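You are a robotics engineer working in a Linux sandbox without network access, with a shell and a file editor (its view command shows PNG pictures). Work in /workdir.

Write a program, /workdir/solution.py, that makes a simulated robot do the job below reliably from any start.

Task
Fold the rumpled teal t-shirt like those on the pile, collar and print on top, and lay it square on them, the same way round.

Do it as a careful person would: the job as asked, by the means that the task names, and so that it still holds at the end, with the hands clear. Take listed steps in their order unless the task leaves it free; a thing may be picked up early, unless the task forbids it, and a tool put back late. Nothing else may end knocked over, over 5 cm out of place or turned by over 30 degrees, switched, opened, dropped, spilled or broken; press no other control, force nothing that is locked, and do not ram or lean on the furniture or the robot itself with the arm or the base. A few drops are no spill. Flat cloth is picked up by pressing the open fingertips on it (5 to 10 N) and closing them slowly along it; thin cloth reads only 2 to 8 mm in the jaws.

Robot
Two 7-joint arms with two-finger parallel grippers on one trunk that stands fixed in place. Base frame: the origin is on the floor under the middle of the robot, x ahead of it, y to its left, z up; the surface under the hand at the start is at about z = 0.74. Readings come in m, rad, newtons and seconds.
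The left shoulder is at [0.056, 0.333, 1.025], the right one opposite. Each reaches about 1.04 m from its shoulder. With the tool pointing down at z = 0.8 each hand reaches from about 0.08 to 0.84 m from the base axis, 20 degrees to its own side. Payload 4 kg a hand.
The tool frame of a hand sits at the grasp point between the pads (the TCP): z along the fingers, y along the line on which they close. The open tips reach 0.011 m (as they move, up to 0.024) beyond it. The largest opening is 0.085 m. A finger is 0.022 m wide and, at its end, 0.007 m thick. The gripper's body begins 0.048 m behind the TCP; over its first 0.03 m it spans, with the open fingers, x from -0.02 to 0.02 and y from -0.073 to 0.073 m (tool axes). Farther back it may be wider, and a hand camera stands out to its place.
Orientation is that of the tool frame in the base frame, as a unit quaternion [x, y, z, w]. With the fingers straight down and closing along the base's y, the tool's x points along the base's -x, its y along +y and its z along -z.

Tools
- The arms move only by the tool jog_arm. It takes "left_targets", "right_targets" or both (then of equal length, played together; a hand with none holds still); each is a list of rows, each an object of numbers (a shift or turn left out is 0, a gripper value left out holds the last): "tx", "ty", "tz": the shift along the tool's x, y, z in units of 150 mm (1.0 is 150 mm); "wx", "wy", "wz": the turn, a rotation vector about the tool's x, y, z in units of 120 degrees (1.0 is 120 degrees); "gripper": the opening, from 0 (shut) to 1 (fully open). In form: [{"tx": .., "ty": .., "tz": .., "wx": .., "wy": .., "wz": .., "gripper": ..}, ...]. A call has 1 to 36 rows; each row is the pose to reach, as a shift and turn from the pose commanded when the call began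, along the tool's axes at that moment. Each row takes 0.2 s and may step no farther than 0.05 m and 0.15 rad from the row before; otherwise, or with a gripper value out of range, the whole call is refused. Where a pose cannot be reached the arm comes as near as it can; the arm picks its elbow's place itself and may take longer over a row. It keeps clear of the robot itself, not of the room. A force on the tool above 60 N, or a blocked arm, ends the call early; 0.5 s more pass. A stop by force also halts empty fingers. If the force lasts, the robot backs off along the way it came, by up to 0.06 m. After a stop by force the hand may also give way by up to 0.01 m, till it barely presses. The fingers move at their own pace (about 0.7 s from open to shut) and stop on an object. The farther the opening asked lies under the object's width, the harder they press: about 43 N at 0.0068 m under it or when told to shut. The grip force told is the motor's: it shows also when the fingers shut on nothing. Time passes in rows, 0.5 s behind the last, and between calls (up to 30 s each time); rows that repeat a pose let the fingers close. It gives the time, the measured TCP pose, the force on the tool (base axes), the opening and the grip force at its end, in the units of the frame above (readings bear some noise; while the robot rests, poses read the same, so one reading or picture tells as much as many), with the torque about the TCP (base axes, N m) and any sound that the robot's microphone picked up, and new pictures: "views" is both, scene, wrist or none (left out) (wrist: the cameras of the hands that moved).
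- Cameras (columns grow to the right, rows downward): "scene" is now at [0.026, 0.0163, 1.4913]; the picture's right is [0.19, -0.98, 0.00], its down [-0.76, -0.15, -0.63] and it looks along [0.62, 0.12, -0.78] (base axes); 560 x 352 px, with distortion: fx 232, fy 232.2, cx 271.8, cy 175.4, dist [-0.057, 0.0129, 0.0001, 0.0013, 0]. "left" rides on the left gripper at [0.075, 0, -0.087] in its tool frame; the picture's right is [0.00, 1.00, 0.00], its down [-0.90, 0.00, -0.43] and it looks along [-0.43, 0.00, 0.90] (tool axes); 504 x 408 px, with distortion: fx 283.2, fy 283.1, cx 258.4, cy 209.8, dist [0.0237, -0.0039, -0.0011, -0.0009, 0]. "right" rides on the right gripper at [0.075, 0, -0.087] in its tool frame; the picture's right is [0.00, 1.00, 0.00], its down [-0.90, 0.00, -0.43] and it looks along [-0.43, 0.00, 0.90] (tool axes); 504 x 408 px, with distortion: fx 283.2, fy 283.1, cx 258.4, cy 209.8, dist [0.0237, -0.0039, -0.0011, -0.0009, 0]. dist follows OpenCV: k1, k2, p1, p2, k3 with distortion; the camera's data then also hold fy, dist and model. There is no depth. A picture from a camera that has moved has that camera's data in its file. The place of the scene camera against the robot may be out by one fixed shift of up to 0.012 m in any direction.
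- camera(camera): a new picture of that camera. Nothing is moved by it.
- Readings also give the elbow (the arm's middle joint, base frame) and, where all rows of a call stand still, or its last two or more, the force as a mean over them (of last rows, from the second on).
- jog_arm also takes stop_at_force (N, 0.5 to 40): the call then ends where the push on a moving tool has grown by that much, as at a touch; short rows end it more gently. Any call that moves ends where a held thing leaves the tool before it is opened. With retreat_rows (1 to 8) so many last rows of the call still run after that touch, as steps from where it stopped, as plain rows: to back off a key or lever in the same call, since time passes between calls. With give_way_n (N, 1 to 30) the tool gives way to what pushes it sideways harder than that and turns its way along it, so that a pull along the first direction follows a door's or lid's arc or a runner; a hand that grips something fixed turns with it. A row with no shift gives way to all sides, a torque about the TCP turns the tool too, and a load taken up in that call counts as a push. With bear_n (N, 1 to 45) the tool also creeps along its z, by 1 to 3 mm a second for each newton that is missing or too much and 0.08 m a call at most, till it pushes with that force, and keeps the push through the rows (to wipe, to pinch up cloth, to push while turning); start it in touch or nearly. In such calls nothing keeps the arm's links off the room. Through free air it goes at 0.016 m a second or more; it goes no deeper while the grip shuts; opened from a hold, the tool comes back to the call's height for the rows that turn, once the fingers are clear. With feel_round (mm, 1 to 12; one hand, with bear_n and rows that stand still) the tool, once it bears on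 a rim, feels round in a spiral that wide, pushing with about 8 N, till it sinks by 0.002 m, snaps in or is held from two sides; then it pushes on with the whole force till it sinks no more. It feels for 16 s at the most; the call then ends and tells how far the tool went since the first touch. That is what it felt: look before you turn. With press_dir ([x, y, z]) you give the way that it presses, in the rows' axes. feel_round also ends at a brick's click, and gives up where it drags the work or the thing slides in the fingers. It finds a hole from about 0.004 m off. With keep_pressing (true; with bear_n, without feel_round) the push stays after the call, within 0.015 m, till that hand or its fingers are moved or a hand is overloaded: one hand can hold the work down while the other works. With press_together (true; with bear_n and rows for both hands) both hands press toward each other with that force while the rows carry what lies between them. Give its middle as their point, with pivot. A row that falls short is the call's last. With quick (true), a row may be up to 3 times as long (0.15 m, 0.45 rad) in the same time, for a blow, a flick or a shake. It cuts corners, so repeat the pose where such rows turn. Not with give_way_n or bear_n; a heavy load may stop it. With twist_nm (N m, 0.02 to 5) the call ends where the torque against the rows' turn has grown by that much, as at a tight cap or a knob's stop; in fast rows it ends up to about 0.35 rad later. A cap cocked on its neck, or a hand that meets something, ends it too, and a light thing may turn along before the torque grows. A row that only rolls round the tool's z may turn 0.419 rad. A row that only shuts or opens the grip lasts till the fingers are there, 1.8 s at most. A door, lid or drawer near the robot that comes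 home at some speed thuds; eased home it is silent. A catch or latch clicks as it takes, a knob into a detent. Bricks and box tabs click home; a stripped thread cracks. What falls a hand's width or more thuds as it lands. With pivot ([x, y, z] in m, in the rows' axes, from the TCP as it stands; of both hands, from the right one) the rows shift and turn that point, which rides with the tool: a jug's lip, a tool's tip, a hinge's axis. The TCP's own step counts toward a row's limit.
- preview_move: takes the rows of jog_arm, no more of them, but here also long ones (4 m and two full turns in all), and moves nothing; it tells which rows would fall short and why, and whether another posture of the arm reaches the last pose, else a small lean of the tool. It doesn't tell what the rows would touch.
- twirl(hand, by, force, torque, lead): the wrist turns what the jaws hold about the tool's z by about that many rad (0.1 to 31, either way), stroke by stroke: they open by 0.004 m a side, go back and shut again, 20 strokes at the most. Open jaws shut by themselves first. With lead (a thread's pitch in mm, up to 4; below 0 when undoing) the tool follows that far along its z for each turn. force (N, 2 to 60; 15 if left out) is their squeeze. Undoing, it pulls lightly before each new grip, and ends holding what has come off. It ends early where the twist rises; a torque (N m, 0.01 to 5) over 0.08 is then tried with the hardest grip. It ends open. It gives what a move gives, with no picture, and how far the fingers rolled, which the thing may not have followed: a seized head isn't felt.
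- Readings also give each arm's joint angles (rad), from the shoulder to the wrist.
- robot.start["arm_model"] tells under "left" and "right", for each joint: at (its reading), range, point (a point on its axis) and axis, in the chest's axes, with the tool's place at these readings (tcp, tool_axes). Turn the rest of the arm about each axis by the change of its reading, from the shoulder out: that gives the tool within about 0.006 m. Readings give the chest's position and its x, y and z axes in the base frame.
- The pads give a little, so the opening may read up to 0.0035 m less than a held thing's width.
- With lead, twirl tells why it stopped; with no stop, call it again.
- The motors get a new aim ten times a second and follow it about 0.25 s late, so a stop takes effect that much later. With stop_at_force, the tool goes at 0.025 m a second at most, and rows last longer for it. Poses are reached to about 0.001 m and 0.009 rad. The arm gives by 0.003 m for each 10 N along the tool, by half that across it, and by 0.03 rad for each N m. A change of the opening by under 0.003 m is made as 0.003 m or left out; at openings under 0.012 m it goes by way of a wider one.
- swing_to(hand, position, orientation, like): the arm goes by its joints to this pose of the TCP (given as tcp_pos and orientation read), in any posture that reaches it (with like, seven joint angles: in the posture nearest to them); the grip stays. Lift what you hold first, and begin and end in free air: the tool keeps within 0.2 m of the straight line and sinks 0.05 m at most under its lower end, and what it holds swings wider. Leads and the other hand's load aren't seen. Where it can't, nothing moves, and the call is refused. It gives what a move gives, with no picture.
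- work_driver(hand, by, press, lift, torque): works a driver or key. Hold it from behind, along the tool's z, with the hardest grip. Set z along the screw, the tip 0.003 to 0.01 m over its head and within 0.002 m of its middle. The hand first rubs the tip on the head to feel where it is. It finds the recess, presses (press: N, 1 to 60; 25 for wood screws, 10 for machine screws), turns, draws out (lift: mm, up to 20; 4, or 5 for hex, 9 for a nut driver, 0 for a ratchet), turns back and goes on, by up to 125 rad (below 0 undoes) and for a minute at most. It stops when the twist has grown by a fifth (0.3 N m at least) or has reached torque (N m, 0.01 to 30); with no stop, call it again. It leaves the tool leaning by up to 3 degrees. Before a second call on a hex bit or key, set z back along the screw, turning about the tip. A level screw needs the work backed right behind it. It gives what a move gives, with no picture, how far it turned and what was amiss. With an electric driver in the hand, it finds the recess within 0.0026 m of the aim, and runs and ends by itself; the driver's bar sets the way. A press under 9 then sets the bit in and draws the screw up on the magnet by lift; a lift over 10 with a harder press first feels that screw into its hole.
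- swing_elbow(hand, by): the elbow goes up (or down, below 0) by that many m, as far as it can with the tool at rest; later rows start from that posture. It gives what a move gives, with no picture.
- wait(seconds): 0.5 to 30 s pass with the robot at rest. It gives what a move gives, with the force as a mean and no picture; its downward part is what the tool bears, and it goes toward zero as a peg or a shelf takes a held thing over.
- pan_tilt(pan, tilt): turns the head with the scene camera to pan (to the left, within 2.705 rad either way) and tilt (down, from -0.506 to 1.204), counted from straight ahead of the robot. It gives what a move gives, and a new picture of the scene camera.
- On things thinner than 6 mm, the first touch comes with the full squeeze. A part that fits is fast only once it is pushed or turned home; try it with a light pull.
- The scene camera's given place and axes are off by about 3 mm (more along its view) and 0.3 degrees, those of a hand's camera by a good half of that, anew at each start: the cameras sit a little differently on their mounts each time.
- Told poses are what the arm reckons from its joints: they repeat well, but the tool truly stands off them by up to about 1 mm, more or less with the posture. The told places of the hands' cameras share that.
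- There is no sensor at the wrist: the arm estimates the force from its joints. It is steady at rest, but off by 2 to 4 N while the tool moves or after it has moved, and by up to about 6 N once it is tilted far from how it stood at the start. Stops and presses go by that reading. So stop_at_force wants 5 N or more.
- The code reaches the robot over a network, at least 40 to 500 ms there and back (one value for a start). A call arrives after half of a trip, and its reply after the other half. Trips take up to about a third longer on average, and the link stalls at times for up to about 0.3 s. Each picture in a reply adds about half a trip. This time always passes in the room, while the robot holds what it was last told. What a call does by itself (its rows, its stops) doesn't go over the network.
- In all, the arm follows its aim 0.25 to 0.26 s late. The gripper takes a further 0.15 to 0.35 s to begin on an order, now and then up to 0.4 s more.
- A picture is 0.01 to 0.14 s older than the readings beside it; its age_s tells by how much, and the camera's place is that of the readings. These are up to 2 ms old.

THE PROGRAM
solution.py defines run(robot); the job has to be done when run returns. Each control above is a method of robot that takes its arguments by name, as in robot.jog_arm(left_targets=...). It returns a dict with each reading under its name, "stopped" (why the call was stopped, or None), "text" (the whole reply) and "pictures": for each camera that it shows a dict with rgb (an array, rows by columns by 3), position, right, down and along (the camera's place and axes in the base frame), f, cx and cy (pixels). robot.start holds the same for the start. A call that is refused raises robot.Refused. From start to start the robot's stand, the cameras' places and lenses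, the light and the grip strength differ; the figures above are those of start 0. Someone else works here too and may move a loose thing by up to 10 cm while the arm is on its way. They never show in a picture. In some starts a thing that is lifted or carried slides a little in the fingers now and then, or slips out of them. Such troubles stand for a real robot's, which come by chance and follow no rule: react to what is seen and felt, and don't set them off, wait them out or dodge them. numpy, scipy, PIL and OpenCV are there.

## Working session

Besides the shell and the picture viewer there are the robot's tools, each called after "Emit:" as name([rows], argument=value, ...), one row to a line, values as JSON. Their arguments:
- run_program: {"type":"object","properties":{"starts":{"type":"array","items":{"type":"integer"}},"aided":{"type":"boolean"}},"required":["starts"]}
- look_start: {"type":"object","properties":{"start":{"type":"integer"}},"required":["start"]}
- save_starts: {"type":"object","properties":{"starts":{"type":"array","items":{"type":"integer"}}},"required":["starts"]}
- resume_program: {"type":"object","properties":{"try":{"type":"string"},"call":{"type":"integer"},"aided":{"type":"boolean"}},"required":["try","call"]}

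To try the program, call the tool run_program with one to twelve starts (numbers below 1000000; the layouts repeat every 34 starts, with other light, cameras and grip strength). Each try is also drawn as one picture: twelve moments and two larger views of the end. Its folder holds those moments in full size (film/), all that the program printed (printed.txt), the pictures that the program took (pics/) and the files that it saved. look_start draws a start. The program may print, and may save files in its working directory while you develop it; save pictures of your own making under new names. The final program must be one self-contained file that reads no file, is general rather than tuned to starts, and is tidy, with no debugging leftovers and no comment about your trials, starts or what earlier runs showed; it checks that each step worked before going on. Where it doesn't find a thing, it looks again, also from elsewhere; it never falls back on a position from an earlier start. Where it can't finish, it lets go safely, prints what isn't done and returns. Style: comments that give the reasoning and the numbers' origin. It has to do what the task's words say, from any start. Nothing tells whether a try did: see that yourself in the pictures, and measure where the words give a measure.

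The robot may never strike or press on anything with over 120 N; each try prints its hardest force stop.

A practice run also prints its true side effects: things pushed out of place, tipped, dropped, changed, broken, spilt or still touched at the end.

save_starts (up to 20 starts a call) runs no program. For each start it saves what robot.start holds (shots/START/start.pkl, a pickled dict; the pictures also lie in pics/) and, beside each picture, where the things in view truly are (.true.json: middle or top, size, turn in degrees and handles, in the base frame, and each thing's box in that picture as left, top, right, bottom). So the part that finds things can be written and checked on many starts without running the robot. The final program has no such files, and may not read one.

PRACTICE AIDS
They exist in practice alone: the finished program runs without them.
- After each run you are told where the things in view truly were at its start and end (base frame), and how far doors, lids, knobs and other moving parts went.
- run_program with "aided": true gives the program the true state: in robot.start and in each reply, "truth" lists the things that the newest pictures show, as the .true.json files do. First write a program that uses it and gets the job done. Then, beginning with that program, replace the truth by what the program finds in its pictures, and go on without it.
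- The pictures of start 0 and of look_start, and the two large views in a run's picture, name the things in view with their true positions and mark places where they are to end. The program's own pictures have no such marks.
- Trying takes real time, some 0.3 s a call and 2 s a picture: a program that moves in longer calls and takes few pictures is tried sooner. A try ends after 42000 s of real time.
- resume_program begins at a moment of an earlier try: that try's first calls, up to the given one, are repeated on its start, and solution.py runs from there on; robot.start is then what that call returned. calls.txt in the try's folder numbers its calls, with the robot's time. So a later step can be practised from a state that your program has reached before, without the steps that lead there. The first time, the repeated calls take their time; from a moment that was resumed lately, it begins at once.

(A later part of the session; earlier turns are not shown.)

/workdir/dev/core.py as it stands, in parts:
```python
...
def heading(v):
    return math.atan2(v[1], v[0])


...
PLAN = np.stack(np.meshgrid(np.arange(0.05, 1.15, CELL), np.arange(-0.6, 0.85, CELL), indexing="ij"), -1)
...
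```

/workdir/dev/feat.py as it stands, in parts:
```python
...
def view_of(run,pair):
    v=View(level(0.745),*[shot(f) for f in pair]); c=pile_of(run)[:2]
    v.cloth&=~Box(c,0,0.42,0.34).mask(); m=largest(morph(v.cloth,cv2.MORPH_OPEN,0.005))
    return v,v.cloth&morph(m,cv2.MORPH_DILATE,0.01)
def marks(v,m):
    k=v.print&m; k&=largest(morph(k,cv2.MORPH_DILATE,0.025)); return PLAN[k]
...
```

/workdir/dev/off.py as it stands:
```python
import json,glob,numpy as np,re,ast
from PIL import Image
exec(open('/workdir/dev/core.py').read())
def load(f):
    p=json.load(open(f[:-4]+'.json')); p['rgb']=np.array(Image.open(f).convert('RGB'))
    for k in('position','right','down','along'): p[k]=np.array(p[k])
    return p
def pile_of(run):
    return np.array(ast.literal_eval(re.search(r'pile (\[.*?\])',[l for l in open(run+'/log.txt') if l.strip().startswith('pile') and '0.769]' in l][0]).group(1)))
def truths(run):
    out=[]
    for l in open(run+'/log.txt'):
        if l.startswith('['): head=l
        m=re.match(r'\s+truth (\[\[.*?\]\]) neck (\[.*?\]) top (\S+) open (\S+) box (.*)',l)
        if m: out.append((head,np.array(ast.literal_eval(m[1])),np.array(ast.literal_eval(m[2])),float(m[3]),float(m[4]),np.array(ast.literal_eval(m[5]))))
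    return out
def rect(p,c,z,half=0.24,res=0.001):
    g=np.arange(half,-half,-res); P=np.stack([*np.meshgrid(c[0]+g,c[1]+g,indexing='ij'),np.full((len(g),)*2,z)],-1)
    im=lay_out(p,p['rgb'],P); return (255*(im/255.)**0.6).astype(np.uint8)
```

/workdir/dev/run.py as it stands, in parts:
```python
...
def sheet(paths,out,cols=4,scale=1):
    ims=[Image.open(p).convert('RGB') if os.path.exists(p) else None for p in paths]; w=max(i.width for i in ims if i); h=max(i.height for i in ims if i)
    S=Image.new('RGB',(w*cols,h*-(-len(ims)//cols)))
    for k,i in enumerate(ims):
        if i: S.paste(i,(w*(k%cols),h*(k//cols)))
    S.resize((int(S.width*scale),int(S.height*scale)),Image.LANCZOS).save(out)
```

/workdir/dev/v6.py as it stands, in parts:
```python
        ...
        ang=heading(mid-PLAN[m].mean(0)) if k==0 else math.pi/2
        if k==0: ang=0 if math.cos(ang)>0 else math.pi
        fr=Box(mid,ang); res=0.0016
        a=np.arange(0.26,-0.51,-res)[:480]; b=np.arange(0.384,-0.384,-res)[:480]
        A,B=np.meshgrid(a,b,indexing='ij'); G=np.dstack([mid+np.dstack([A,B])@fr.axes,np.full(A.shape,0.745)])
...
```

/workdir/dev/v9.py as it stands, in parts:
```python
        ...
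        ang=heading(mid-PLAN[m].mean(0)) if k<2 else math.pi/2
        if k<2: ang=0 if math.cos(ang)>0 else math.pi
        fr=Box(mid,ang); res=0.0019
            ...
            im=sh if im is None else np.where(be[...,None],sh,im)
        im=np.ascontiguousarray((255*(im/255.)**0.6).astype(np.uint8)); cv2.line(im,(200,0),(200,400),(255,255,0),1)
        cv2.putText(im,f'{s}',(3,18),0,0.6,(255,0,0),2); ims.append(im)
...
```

View /workdir/dev/t.png

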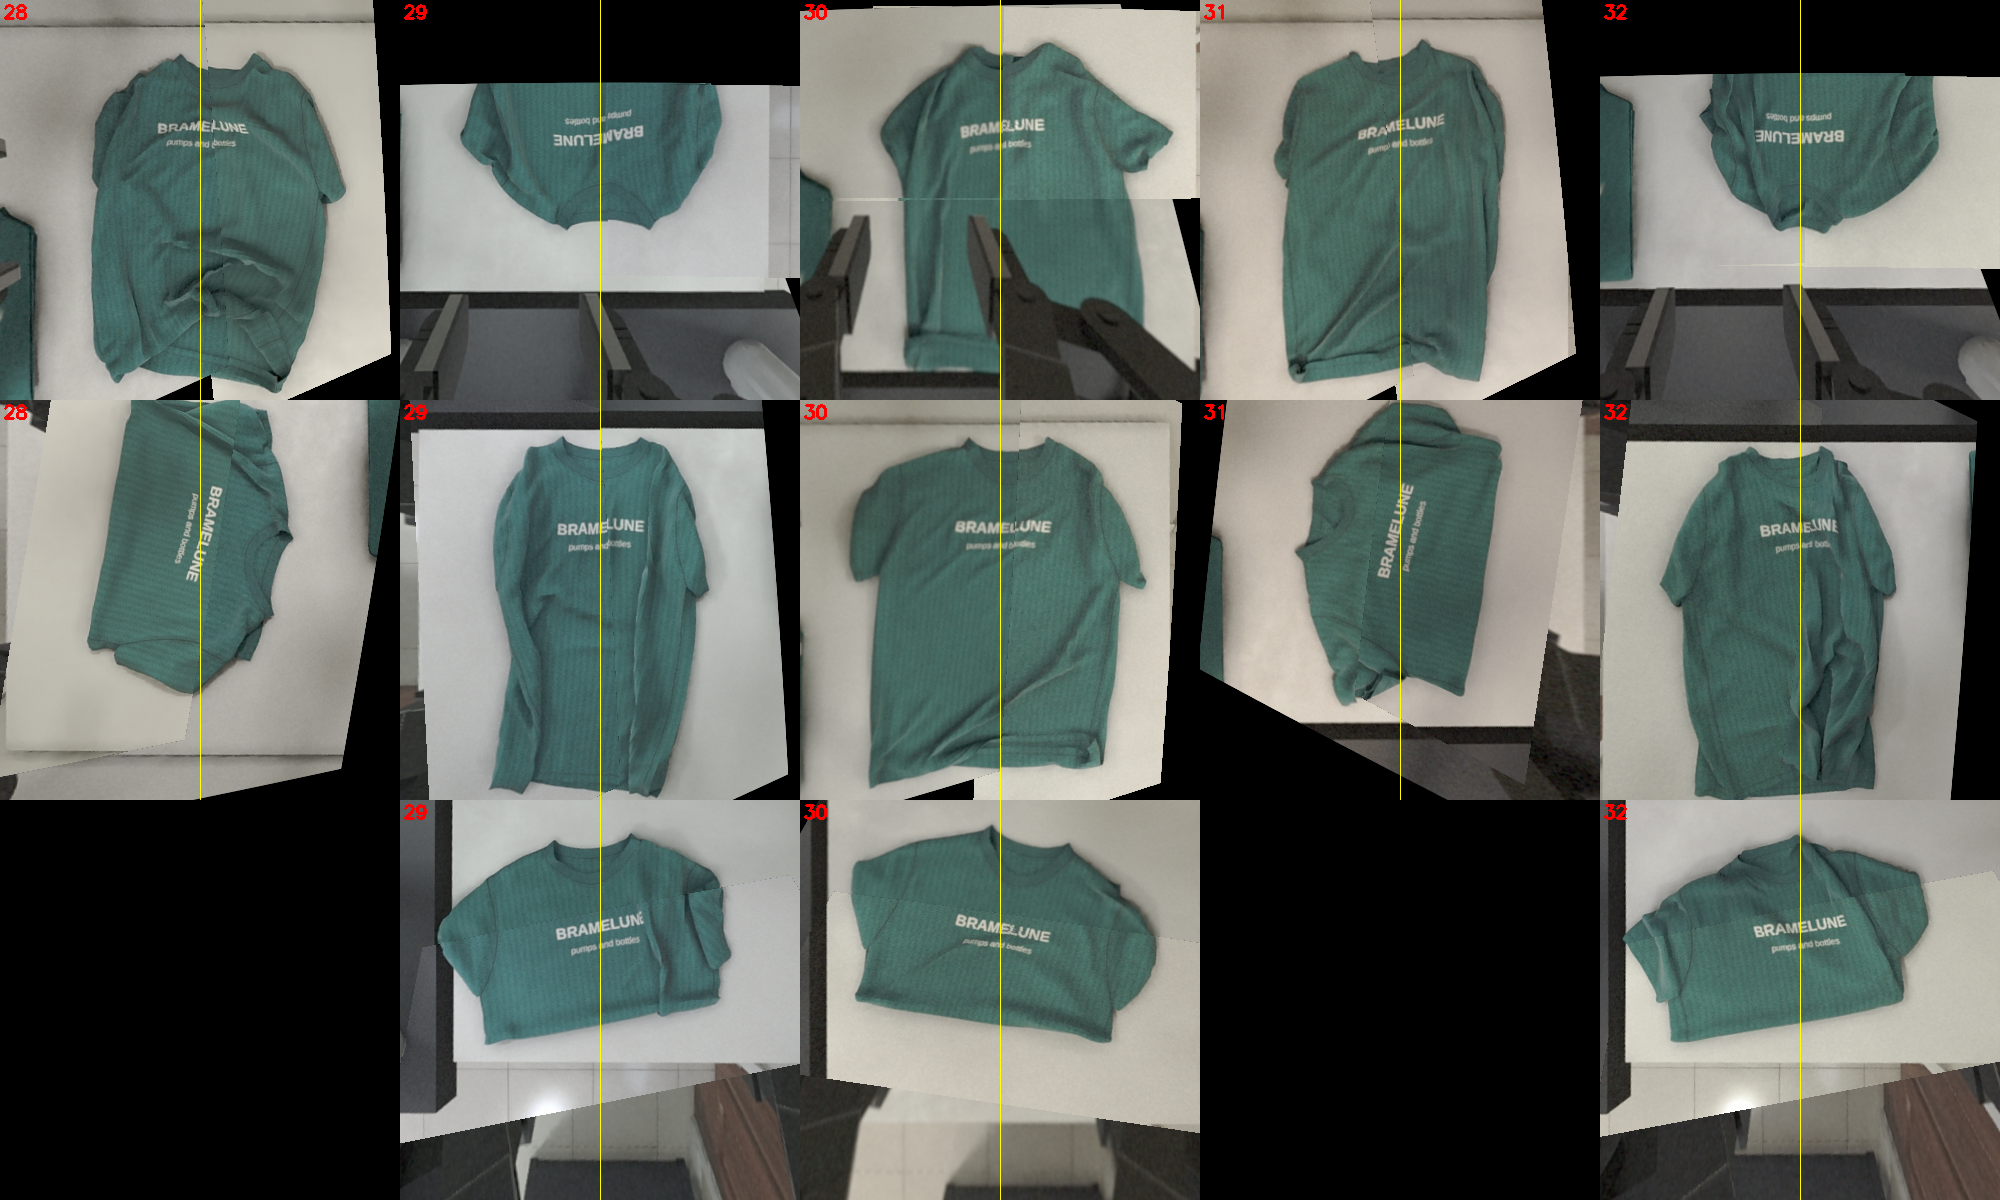

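```bash
cd /workdir/dev; python - <<'E'
import glob,json,os,numpy as np
for s in (28,31):
    run=f'/workdir/runs/014_start{s}'
    for f in sorted(glob.glob(run+'/pics/*_right.json')):
        l=f.replace('_right','_left')
        if not os.path.exists(l): continue
        a,b=json.load(open(f)),json.load(open(l))
        print(s,f[-14:],np.round(a['position'],2),np.round(a['along'],2),np.round(b['position'],2),np.round(b['along'],2))
E
```

```text
28 000_right.json [ 0.45 -0.13  1.09] [ 0.43  0.   -0.9 ] [0.43 0.19 1.12] [ 0.43 -0.   -0.9 ]
28 010_right.json [ 0.49 -0.42  1.15] [-0.43  0.   -0.9 ] [0.47 0.3  1.31] [-0.41 -0.   -0.91]
28 011_right.json [ 0.49 -0.42  1.15] [-0.43  0.   -0.9 ] [0.47 0.47 1.31] [-0.41  0.01 -0.91]
28 012_right.json [ 0.49 -0.42  1.15] [-0.43  0.   -0.9 ] [0.37 0.59 1.31] [ 0.02 -0.42 -0.91]
28 037_right.json [ 0.71 -0.16  1.26] [-0.22  0.06 -0.97] [0.72 0.2  1.26] [-0.23 -0.04 -0.97]
28 048_right.json [ 0.6  -0.24  1.25] [ 0.04  0.44 -0.9 ] [0.59 0.09 1.25] [ 0.01  0.42 -0.91]
28 058_right.json [ 0.5  -0.42  1.15] [-0.43 -0.   -0.9 ] [0.36 0.56 1.31] [ 0.01 -0.42 -0.91]
28 059_right.json [ 0.55 -0.05  1.24] [-0.07 -0.43 -0.9 ] [0.59 0.25 1.24] [-0.05 -0.43 -0.9 ]
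28 070_right.json [ 0.49 -0.42  1.14] [-0.43 -0.   -0.9 ] [0.36 0.56 1.31] [ 0.01 -0.41 -0.91]
28 080_right.json [ 0.49 -0.42  1.14] [-0.43 -0.   -0.9 ] [0.36 0.56 1.31] [ 0.01 -0.42 -0.91]
31 000_right.json [ 0.36 -0.13  1.14] [ 0.43  0.   -0.9 ] [0.42 0.23 1.11] [ 0.43  0.   -0.9 ]
31 010_right.json [ 0.49 -0.42  1.15] [-0.43 -0.   -0.9 ] [0.46 0.31 1.31] [-0.42 -0.   -0.91]
31 011_right.json [ 0.49 -0.42  1.15] [-0.43 -0.   -0.9 ] [0.46 0.48 1.31] [-0.42  0.01 -0.91]
31 012_right.json [ 0.49 -0.42  1.15] [-0.43 -0.   -0.9 ] [0.36 0.6  1.31] [ 0.01 -0.42 -0.91]
31 037_right.json [ 0.71 -0.2   1.26] [-0.27  0.04 -0.96] [0.7  0.16 1.26] [-0.26 -0.04 -0.96]
31 048_right.json [ 0.6  -0.25  1.25] [ 0.01  0.43 -0.9 ] [0.57 0.07 1.25] [-0.02  0.42 -0.91]
31 058_right.json [ 0.5  -0.42  1.15] [-0.43 -0.   -0.9 ] [0.35 0.56 1.31] [ 0.01 -0.42 -0.91]
31 059_right.json [ 0.58 -0.05  1.24] [-0.02 -0.42 -0.91] [0.61 0.26 1.24] [ 0.01 -0.44 -0.9 ]
31 070_right.json [ 0.5  -0.42  1.14] [-0.44 -0.01 -0.9 ] [0.36 0.56 1.31] [ 0.   -0.42 -0.91]
31 080_right.json [ 0.5  -0.42  1.14] [-0.44 -0.01 -0.9 ] [0.35 0.56 1.31] [ 0.01 -0.42 -0.91]
```

```bash
cd /workdir/dev; sed -i 's/b\[.position.\])<0.36/b["position"])<0.42/' feat.py; python - <<'E'
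s=open('v9.py').read()
s=s.replace("if k<2: ang=0 if math.cos(ang)>0 else math.pi","""if k==0:
            v1,m1=view_of(run,O[1]) if len(O)>1 else (v,m); ang=heading(marks(v1,m1).mean(0)-PLAN[m1].mean(0)) if len(O)>1 else 0
        if k<2: ang=0 if math.cos(ang)>0 else math.pi""")
s=s.replace("        im=np.ascontiguousarray(","        im[~np.isfinite(near)]*=0.3\n        im=np.ascontiguousarray(")
open('v9.py','w').write(s)
E
python v9.py 014 28,29,30,31,32
```

```text
(no output)
```

View /workdir/dev/t.png

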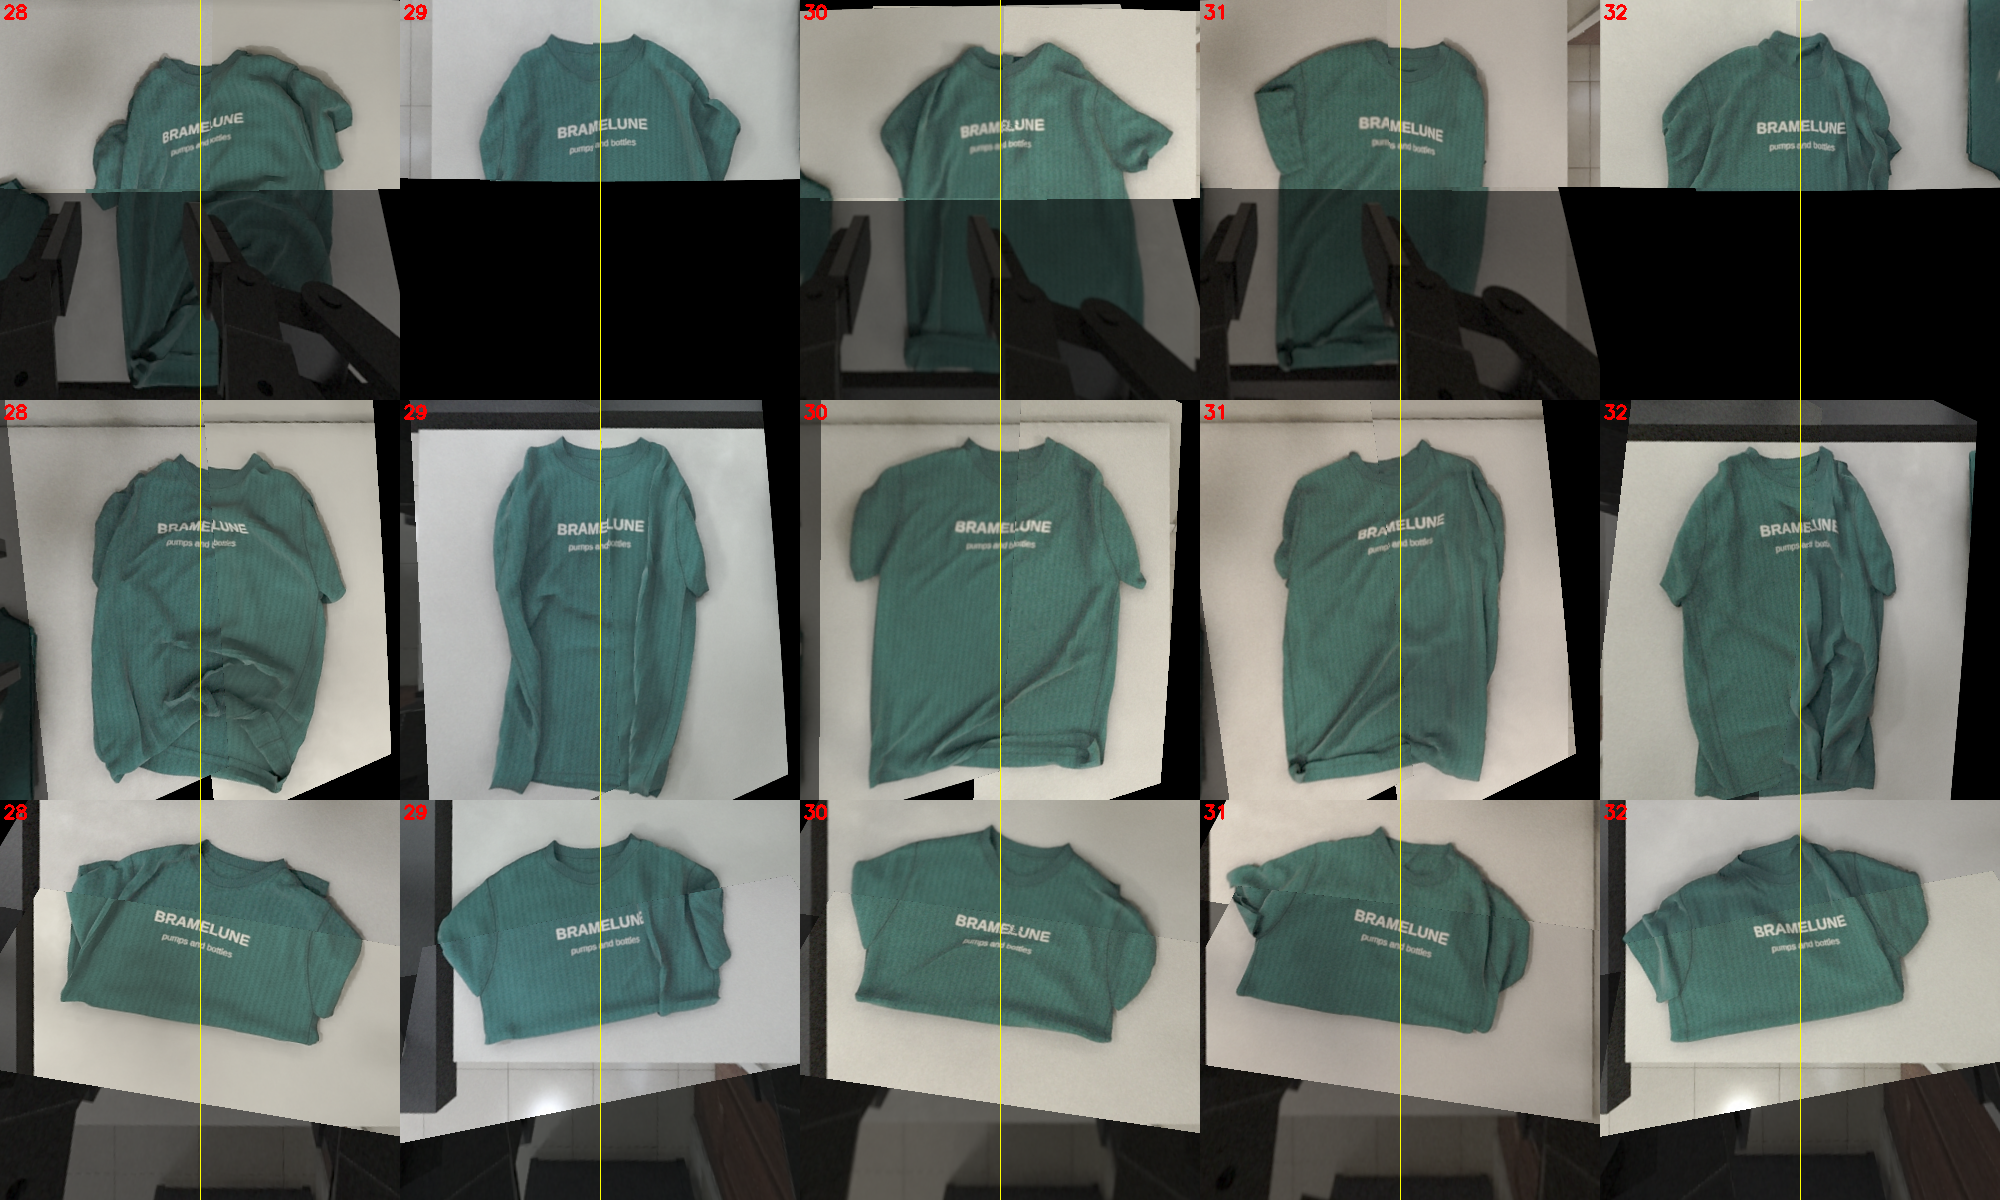

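```bash
cd /workdir/dev; python v9.py 014 14,16,26,34,35; cp t.png t1.png; python v9.py 014 27,33
```

```text
(no output)
```

View /workdir/dev/t1.png

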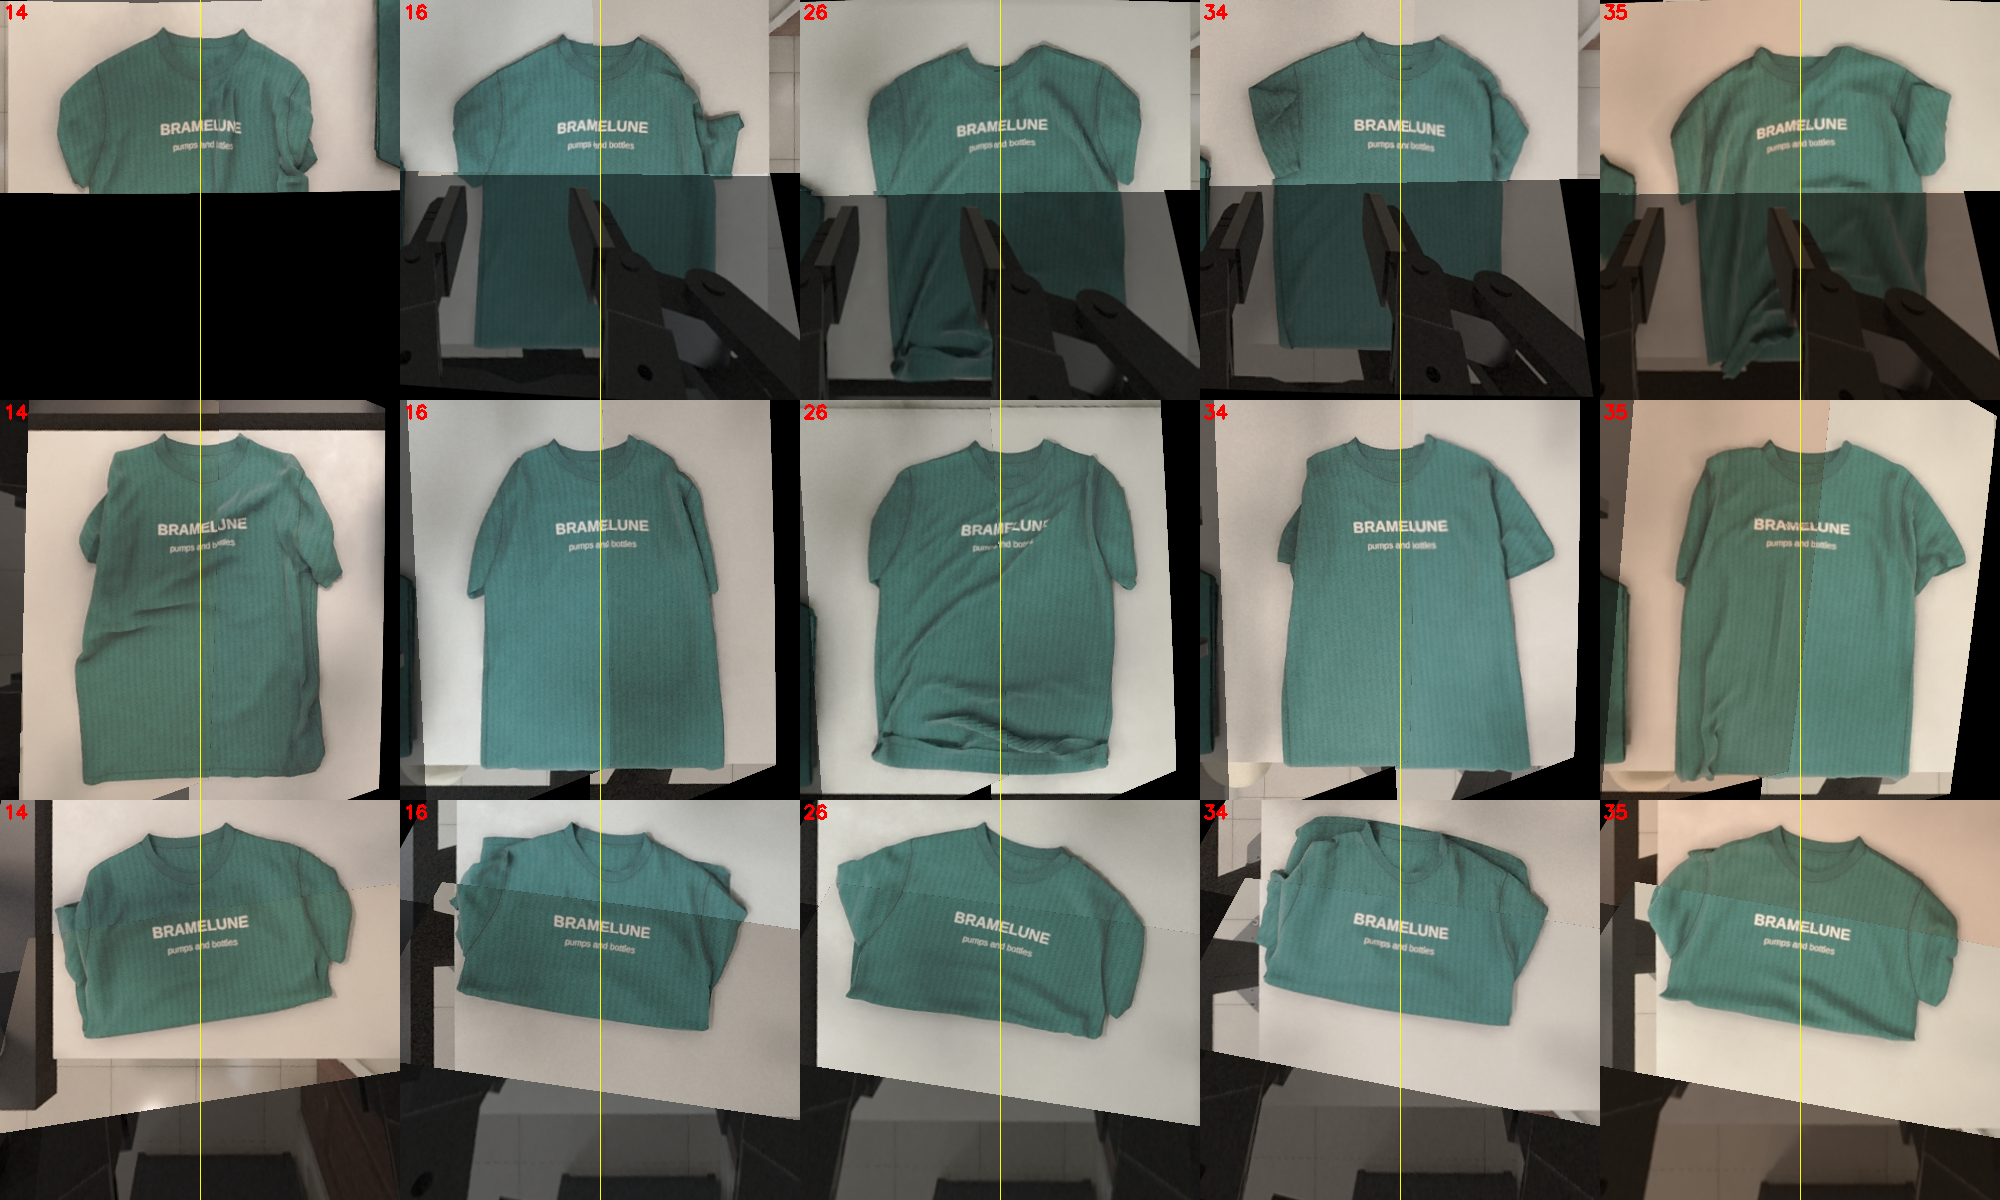

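View /workdir/dev/t.png

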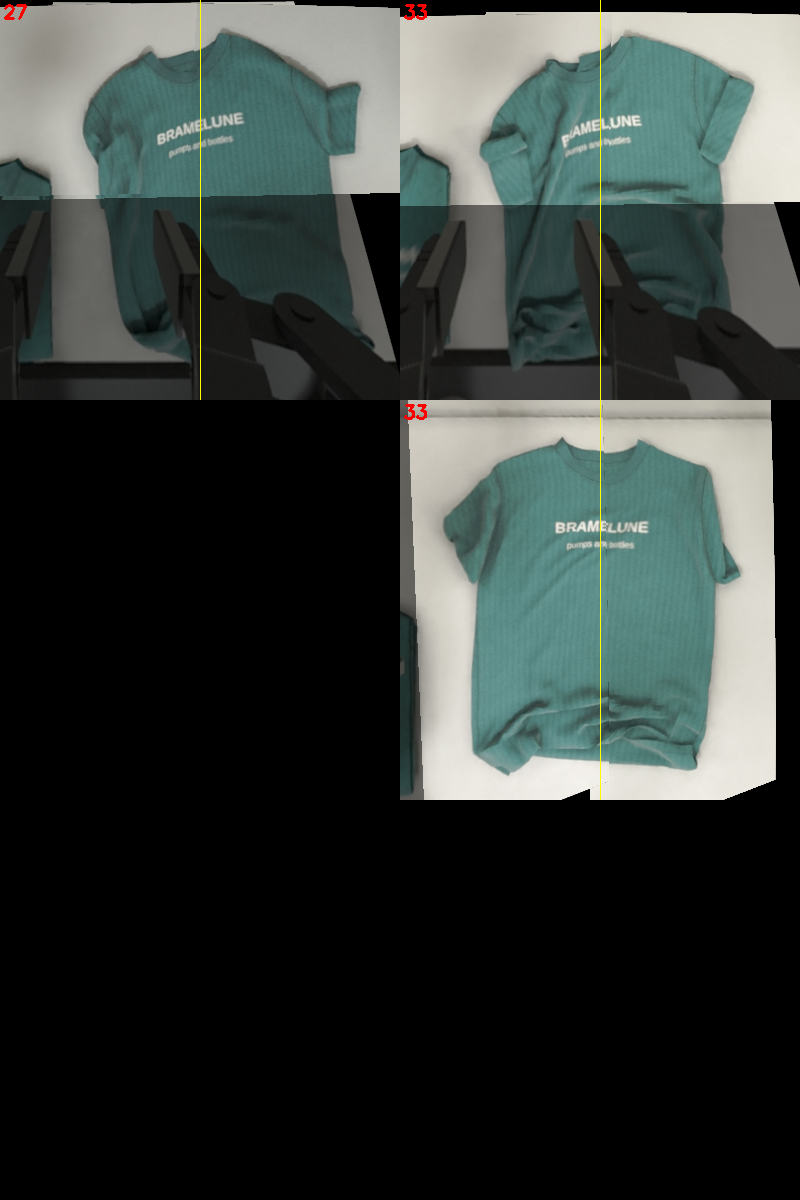

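```bash
cd /workdir/runs; echo 34; grep -v '^      q' 014_start34/log.txt | awk '/== stacked/{f=1} f' | grep -v truth | head -14 | cut -c1-230; echo 16; grep -v '^      q' 014_start16/log.txt | awk '/== redo/{f=1} f' | cut -c1-200 | grep -v truth| head; echo 27;  grep -v '^      q' 014_start27/log.txt | awk '/== spread/{f=1} f' | cut -c1-200 | grep -v 'truth\|fresh' | head -12; echo 33;  grep -v '^      q' 014_start33/log.txt | awk '/== shaken/{f=1} f' | cut -c1-260 | grep -v 'truth\|fresh' | head -9
```

```text
34
== stacked
[222.0|8784] L[0.431, 0.569, 1.195] F[1, 0, 0] o0.0 R[0.421, -0.42, 1.036] F[1, -1, -1] o45.3 
[228.7|8847] L[0.587, 0.682, 0.816] F[0, -2, 0] o70.5 R[0.421, -0.42, 1.036] F[1, 0, -1] o45.3 
[231.2|8960] L[0.588, 0.682, 0.788] F[-2, 0, 5] o70.8 R[0.421, -0.42, 1.036] F[1, 0, -1] o45.3 stopped in row 9 (left hand): the force on the tool changed by as much as was asked; the commanded pose now lies on the row's line, as 
[232.3|9026] L[0.586, 0.683, 0.863] F[0, -1, 0] o70.5 R[0.421, -0.42, 1.036] F[1, 0, 0] o45.3 
[234.0|9042] L[0.479, 0.682, 0.818] F[-1, 0, 2] o70.5 R[0.421, -0.42, 1.036] F[1, -1, 0] o45.3 
[236.6|9167] L[0.479, 0.682, 0.789] F[0, -1, 4] o70.8 R[0.421, -0.42, 1.036] F[0, 0, 0] o45.3 stopped in row 10 (left hand): the force on the tool changed by as much as was asked; the commanded pose now lies on the row's line, as 
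[237.8|9231] L[0.479, 0.682, 0.862] F[-1, -2, 0] o70.5 R[0.421, -0.42, 1.036] F[0, 1, -1] o45.3 stopped in row 2 (left hand): the held thing left the tool; the commanded pose is now the measured one
[240.1|9252] L[0.479, 0.661, 0.999] F[0, 0, 0] o30.3 R[0.424, -0.419, 1.176] F[2, -1, -1] o30.0 
[243.2|9263] L[0.42, 0.42, 1.04] F[1, 0, 1] o45.6 R[0.421, -0.42, 1.036] F[2, 0, -1] o44.1 
[245.3|9271] L[0.591, 0.571, 0.923] F[0, 0, 0] o33.6 R[0.421, -0.42, 1.036] F[2, -1, -2] o44.1 
[246.7|9320] L[0.591, 0.569, 0.801] F[1, 0, 1] o33.6 R[0.421, -0.42, 1.036] F[2, -1, -2] o44.1 
[249.4|9521] L[0.593, 0.569, 0.788] F[0, 0, 4] o2.1 R[0.421, -0.42, 1.036] F[2, -1, -2] o44.1 
[251.7|9619] L[0.592, 0.571, 1.122] F[-1, 0, 0] o2.1 R[0.421, -0.42, 1.036] F[2, -1, -1] o44.1 
16
== redo
[260.5|9464] L[0.54, 0.47, 0.921] F[-1, 1, 1] o33.1 R[0.421, -0.419, 1.038] F[0, 0, 2] o45.4 
[262.0|9490] L[0.54, 0.471, 0.798] F[-2, 0, 1] o33.1 R[0.421, -0.419, 1.038] F[0, 0, 2] o45.4 
[264.8|9632] L[0.541, 0.471, 0.785] F[-1, 0, 6] o0.0 R[0.421, -0.419, 1.038] F[1, 0, 2] o45.4 
27
== spread
[114.6|4415] L[0.417, 0.424, 1.041] F[0, 0, 1] o44.8 R[0.418, -0.428, 1.043] F[-1, 0, -2] o44.8 
[117.4|4425] L[0.65, 0.246, 1.14] F[0, 0, 0] o44.8 R[0.631, -0.107, 1.137] F[0, 2, -3] o44.8 
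[120.2|4433] L[0.692, 0.26, 0.86] F[-1, 1, 1] o44.8 R[0.773, -0.108, 0.856] F[0, 2, -3] o44.8 
[122.2|4495] L[0.689, 0.249, 0.747] F[-1, 0, 1] o44.8 R[0.773, -0.092, 0.748] F[0, 0, -2] o44.8 
[125.2|4661] L[0.692, 0.246, 0.741] F[-1, -1, 8] o2.8 R[0.778, -0.09, 0.743] F[-2, 0, 9] o6.8 
[128.8|4894] L[0.361, 0.159, 1.215] F[0, -1, -1] o2.8 R[0.361, -0.188, 1.213] F[-1, 2, -3] o6.4 
[130.8|4975] L[0.361, 0.179, 1.214] F[-1, 0, 0] o2.8 R[0.361, -0.207, 1.214] F[0, 0, -3] o5.2 stopped in row 7 (left hand): the force on the tool changed by as much as was asked; the commanded pose no
[132.3|5043] L[0.36, 0.165, 1.22] F[-1, 1, 0] o2.8 R[0.36, -0.191, 1.218] F[-1, 1, -2] o0.0 
[134.2|5156] L[0.501, 0.138, 1.24] F[-1, 0, 0] o2.8 R[0.5, -0.162, 1.237] F[0, 1, -3] o45.2 
[140.8|5498] L[0.55, 0.279, 1.03] F[-1, -1, 1] o2.8 R[0.42, -0.421, 1.038] F[0, 1, -3] o45.2 
[143.2|5602] L[0.348, 0.189, 0.79] F[0, 1, 1] o2.8 R[0.42, -0.421, 1.038] F[0, 1, -3] o45.2 
33
== shaken
[137.8|5163] L[0.42, 0.423, 1.042] F[-2, 1, 1] o45.2 R[0.42, -0.425, 1.042] F[-2, -1, 0] o45.2 
[141.5|5176] L[0.568, 0.141, 1.14] F[-2, 1, 1] o45.2 R[0.574, -0.176, 1.138] F[-2, 0, -1] o45.2 
[143.9|5185] L[0.542, 0.204, 0.86] F[-1, 1, 0] o45.2 R[0.541, -0.225, 0.859] F[-2, -1, 0] o45.2 
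[145.2|5212] L[0.543, 0.198, 0.746] F[-1, 0, 0] o45.2 R[0.54, -0.217, 0.746] F[-2, 0, 0] o45.2 
[148.4|5436] L[0.543, 0.197, 0.742] F[-2, 1, 7] o4.1 R[0.542, -0.217, 0.741] F[-1, 0, 9] o7.1 
[149.9|5513] L[0.541, 0.199, 0.922] F[-2, -1, -1] o4.1 R[0.54, -0.217, 0.922] F[-1, 0, 1] o0.0 stopped in row 5 (right hand): the held thing left the tool; the commanded pose is now the measured one
[153.1|5658] L[0.5, 0.134, 1.24] F[-2, -1, -2] o3.6 R[0.501, -0.165, 1.239] F[0, 1, -1] o45.2 
[159.9|6190] L[0.55, 0.275, 1.03] F[-1, -1, 0] o3.6 R[0.42, -0.42, 1.04] F[-1, 0, 0] o45.2 
```

```bash
cd /workdir/runs; for s in 14 16 26 28 29 30 31 32 34 35; do echo $s; for m in shaken halved; do grep -v '^      q' 014_start$s/log.txt | awk -v m="== $m" '$0==m{print last; exit} /truth/{last=$0}' | sed 's/ open.*//; s/ *truth//' ; done;  grep -v '^      q' 014_start$s/log.txt | awk '/== halved/{f=1} f' | grep -E 'L\[.*0\.7[34][0-9]*\] F' | head -1 | cut -c1-130; done
```

```text
14
 [[0.867, -0.247, 0.742], [0.825, 0.201, 0.742], [0.403, 0.181, 0.741], [0.413, -0.243, 0.751]] neck [0.223, -0.02, 0.742] top 0.777
 [[0.219, -0.085, 0.742], [0.641, 0.002, 0.741], [0.706, -0.058, 0.741], [0.229, -0.078, 0.759]] neck [0.455, 0.057, 0.742] top 0.781
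[193.5|6977] L[0.594, 0.014, 0.746] F[0, 0, 0] o60.5 R[0.634, -0.247, 0.747] F[1, -1, 0] o60.2 
16
 [[0.216, 0.187, 0.688], [0.229, -0.248, 0.704], [0.647, -0.148, 0.741], [0.639, 0.14, 0.741]] neck [0.849, -0.007, 0.742] top 0.776
 [[0.308, 0.163, 0.742], [0.766, 0.102, 0.751], [0.747, 0.041, 0.747], [0.262, 0.062, 0.741]] neck [0.531, 0.177, 0.742] top 0.788
[191.9|6940] L[0.681, 0.1, 0.747] F[-1, 0, 1] o60.5 R[0.642, -0.167, 0.747] F[0, 0, 2] o60.5 
26
 [[0.316, 0.2, 0.767], [0.294, -0.217, 0.754], [0.689, -0.202, 0.741], [0.679, 0.17, 0.741]] neck [0.846, -0.032, 0.742] top 0.779
 [[0.271, 0.122, 0.742], [0.714, 0.097, 0.748], [0.743, -0.033, 0.741], [0.262, 0.122, 0.741]] neck [0.584, 0.168, 0.742] top 0.772
[179.9|6607] L[0.699, 0.099, 0.746] F[0, 0, 2] o60.5 R[0.66, -0.165, 0.747] F[2, -2, 3] o60.0 
28
 [[0.266, 0.172, 0.748], [0.336, -0.135, 0.746], [0.647, -0.2, 0.753], [0.705, 0.178, 0.741]] neck [0.845, -0.04, 0.742] top 0.784
 [[0.294, 0.142, 0.751], [0.727, 0.105, 0.742], [0.766, -0.037, 0.741], [0.315, 0.094, 0.752]] neck [0.59, 0.153, 0.743] top 0.785
[217.4|7446] L[0.67, 0.103, 0.747] F[-1, -1, 1] o60.5 R[0.625, -0.162, 0.746] F[-2, 1, 1] o58.9 
29
 [[0.876, -0.173, 0.742], [0.886, 0.069, 0.756], [0.44, 0.164, 0.741], [0.385, -0.181, 0.741]] neck [0.234, -0.019, 0.742] top 0.779
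 [[0.217, -0.067, 0.742], [0.594, 0.013, 0.742], [0.663, -0.032, 0.772], [0.187, -0.142, 0.739]] neck [0.465, 0.045, 0.742] top 0.781
[221.8|9398] L[0.594, 0.018, 0.747] F[1, -1, 0] o60.4 R[0.641, -0.24, 0.748] F[-2, -1, 2] o60.4 
30
 [[0.242, 0.189, 0.743], [0.338, -0.214, 0.755], [0.696, -0.212, 0.75], [0.737, 0.203, 0.741]] neck [0.881, -0.058, 0.742] top 0.776
 [[0.29, 0.13, 0.742], [0.744, 0.095, 0.742], [0.779, -0.027, 0.741], [0.284, 0.123, 0.747]] neck [0.581, 0.173, 0.742] top 0.773
[219.0|8834] L[0.678, 0.1, 0.747] F[1, -2, 0] o60.4 R[0.643, -0.161, 0.746] F[-1, 0, 1] o60.4 
31
 [[0.281, 0.146, 0.778], [0.266, -0.131, 0.742], [0.684, -0.199, 0.755], [0.653, 0.191, 0.756]] neck [0.856, -0.012, 0.742] top 0.787
 [[0.294, 0.071, 0.744], [0.67, 0.094, 0.741], [0.752, -0.016, 0.743], [0.256, 0.119, 0.751]] neck [0.579, 0.163, 0.742] top 0.785
[193.0|7203] L[0.715, 0.072, 0.746] F[-2, 0, 3] o60.8 R[0.681, -0.17, 0.747] F[1, 0, 0] o59.2 
32
 [[0.873, -0.103, 0.754], [0.846, 0.097, 0.75], [0.369, 0.109, 0.741], [0.425, -0.15, 0.741]] neck [0.228, -0.02, 0.742] top 0.786
 [[0.3, -0.088, 0.741], [0.675, -0.007, 0.743], [0.723, -0.028, 0.741], [0.214, -0.104, 0.741]] neck [0.443, 0.042, 0.748] top 0.778
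[190.7|6811] L[0.646, -0.002, 0.747] F[1, 1, 1] o60.0 R[0.689, -0.236, 0.747] F[0, 2, 0] o60.0 
34
 [[0.266, 0.282, 0.692], [0.282, -0.159, 0.704], [0.718, -0.203, 0.746], [0.707, 0.309, 0.741]] neck [0.895, 0.097, 0.742] top 0.777
 [[0.38, 0.257, 0.744], [0.799, 0.188, 0.742], [0.786, 0.13, 0.75], [0.35, 0.182, 0.754]] neck [0.568, 0.268, 0.745] top 0.78
[188.0|7055] L[0.724, 0.185, 0.747] F[0, 0, 2] o60.0 R[0.68, -0.073, 0.746] F[1, -1, -2] o60.9 
35
 [[0.22, 0.225, 0.727], [0.21, -0.177, 0.71], [0.67, -0.305, 0.742], [0.682, 0.187, 0.741]] neck [0.857, -0.008, 0.742] top 0.772
 [[0.305, 0.162, 0.745], [0.754, 0.07, 0.743], [0.774, -0.008, 0.741], [0.262, 0.054, 0.741]] neck [0.554, 0.184, 0.742] top 0.782
[198.7|7124] L[0.676, 0.101, 0.747] F[1, -1, 0] o60.1 R[0.629, -0.158, 0.748] F[-1, 0, 0] o60.7 
```

```bash
cd /workdir/runs; grep -H -B2 'hangs' 013_start*/printed.txt | cut -c1-150;  grep -v '^      q' 014_start34/log.txt | awk '/== stacked/{f=1} f' | grep -v 'fresh\|pile' | sed -n '22,50p' | sed 's/ open .*//' | cut -c1-170
```

```text
013_start28/printed.txt-redo 256 7955
013_start28/printed.txt-  grip [5.1]
013_start28/printed.txt:  hangs [0.801, 0.781, 1.069, 1.129] neck 1.279 open 0.0016
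--
013_start34/printed.txt-redo 231 7381
013_start34/printed.txt-  grip [2.1]
013_start34/printed.txt:  hangs [0.793, 0.801, 1.14, 1.082] neck 1.299 open 0.0021
--
013_start35/printed.txt-redo 238 7573
013_start35/printed.txt-  grip [2.9]
013_start35/printed.txt:  hangs [0.801, 0.84, 1.149, 1.078] neck 1.37 open 0.0024
[246.7|9320] L[0.591, 0.569, 0.801] F[1, 0, 1] o33.6 R[0.421, -0.42, 1.036] F[2, -1, -2] o44.1 
      truth [[0.644, 0.604, 0.784], [0.644, 0.502, 0.781], [0.549, 0.586, 0.793], [0.494, 0.525, 0.78]] neck [0.667, 0.595, 0.784] top 0.818
[249.4|9521] L[0.593, 0.569, 0.788] F[0, 0, 4] o2.1 R[0.421, -0.42, 1.036] F[2, -1, -2] o44.1 
      truth [[0.644, 0.603, 0.784], [0.644, 0.502, 0.781], [0.549, 0.586, 0.792], [0.494, 0.525, 0.78]] neck [0.668, 0.592, 0.784] top 0.819
[251.7|9619] L[0.592, 0.571, 1.122] F[-1, 0, 0] o2.1 R[0.421, -0.42, 1.036] F[2, -1, -1] o44.1 
      truth [[0.701, 0.618, 0.748], [0.736, 0.513, 0.741], [0.661, 0.443, 0.826], [0.638, 0.597, 0.78]] neck [0.69, 0.543, 0.985] top 1.132
[259.1|9763] L[0.549, 0.373, 1.029] F[1, -2, 2] o2.1 R[0.421, -0.42, 1.036] F[2, -2, -1] o44.1 
      truth [[0.513, -0.106, 0.757], [0.465, -0.106, 0.742], [0.556, 0.16, 0.791], [0.479, 0.203, 0.75]] neck [0.565, 0.395, 0.845] top 1.04
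[263.2|9836] L[0.549, 0.373, 1.029] F[0, 0, 1] o2.1 R[0.506, -0.118, 0.902] F[2, -2, -2] o44.1 
      truth [[0.513, -0.105, 0.757], [0.465, -0.106, 0.742], [0.557, 0.161, 0.791], [0.479, 0.203, 0.75]] neck [0.565, 0.396, 0.844] top 1.04
[265.0|9871] L[0.549, 0.373, 1.029] F[0, -1, 0] o2.1 R[0.494, -0.13, 0.746] F[2, -1, -2] o44.1 
      truth [[0.514, -0.104, 0.752], [0.465, -0.106, 0.742], [0.557, 0.161, 0.791], [0.479, 0.203, 0.75]] neck [0.565, 0.396, 0.844] top 1.04
[268.1|9940] L[0.549, 0.373, 1.029] F[0, -1, 0] o2.1 R[0.498, -0.13, 0.742] F[3, -1, 8] o7.2 
      truth [[0.502, -0.1, 0.745], [0.476, -0.105, 0.741], [0.557, 0.161, 0.791], [0.479, 0.203, 0.75]] neck [0.565, 0.396, 0.845] top 1.04
[273.4|10067] L[0.792, 0.459, 1.219] F[-2, 0, -1] o2.1 R[0.909, 0.034, 1.204] F[4, 1, -1] o3.3 
      truth [[0.88, 0.045, 1.067], [0.89, 0.034, 1.132], [0.872, 0.263, 0.986], [0.763, 0.372, 0.873]] neck [0.807, 0.473, 1.034] top 1.224
[279.8|10211] L[0.757, 0.591, 1.219] F[0, -3, 0] o2.1 R[0.944, -0.097, 1.204] F[2, 3, -1] o3.6 
      truth [[0.89, 0.001, 1.103], [0.914, -0.059, 1.153], [0.862, 0.291, 1.168], [0.769, 0.402, 0.909]] neck [0.835, 0.509, 1.077] top 1.225
[283.8|10304] L[0.292, 0.47, 0.799] F[2, -4, 4] o2.1 R[0.476, -0.225, 0.794] F[1, 2, -2] o3.6 
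      truth [[0.508, -0.094, 0.753], [0.474, -0.182, 0.773], [0.381, 0.165, 0.785], [0.515, 0.326, 0.741]] neck [0.428, 0.387, 0.772] top 0.822
[287.9|10399] L[0.292, 0.471, 0.799] F[-1, 0, 2] o2.1 R[0.42, -0.42, 1.035] F[2, -1, -2] o45.6 
      truth [[0.496, -0.075, 0.752], [0.431, -0.127, 0.743], [0.359, 0.192, 0.775], [0.512, 0.332, 0.741]] neck [0.426, 0.401, 0.766] top 0.813
[291.4|10519] L[0.292, 0.471, 0.799] F[1, 0, 2] o2.1 R[0.505, -0.084, 0.903] F[4, -1, 0] o45.6 
      truth [[0.496, -0.075, 0.752], [0.431, -0.127, 0.743], [0.359, 0.192, 0.775], [0.512, 0.332, 0.741]] neck [0.426, 0.401, 0.766] top 0.813
[294.0|10599] L[0.292, 0.471, 0.799] F[0, 0, 2] o2.1 R[0.497, -0.069, 0.746] F[3, -1, 2] o45.6 
      truth [[0.496, -0.073, 0.745], [0.431, -0.127, 0.742], [0.359, 0.192, 0.775], [0.512, 0.332, 0.741]] neck [0.426, 0.401, 0.766] top 0.813
[297.1|10704] L[0.292, 0.471, 0.799] F[0, 0, 2] o2.1 R[0.499, -0.066, 0.744] F[1, 1, 9] o7.5 
      truth [[0.497, -0.067, 0.751], [0.44, -0.126, 0.747], [0.359, 0.19, 0.775], [0.512, 0.332, 0.741]] neck [0.426, 0.398, 0.767] top 0.813
[301.2|10803] L[0.792, 0.459, 1.218] F[-1, 1, 1] o2.1 R[0.907, 0.035, 1.212] F[4, -1, -1] o4.5 
```

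```bash
cd /workdir/dev; ls ../runs/014_start34/n*.png | xargs -n1 basename | tr '\n' ' '; python - <<'E'
from run import sheet
import glob
f=sorted(glob.glob('/workdir/runs/014_start34/n*.png'))
f=[a for a in f if a.split('_')[-1][:-4] in ('toward','hang','shoulders')][-12:]
sheet(f,'/workdir/dev/t.png',4,0.85)
E
```

```text
n00_pile.png n01_shoulders.png n02_chest.png n03_chest.png n04_corner.png n05_toward.png n06_corner.png n07_toward.png n08_toward.png n09_corner.png n10_hang.png n11_shoulders.png n12_shoulders.png n13_flat.png n14_flat.png n15_half.png n16_pile.png n17_half.png n18_end.png n19_toward.png n20_corner.png n21_toward.png n22_toward.png n23_corner.png n24_toward.png n25_toward.png n26_corner.png n27_toward.png n28_toward.png n29_corner.png n30_hang.png n31_shoulders.png 
```

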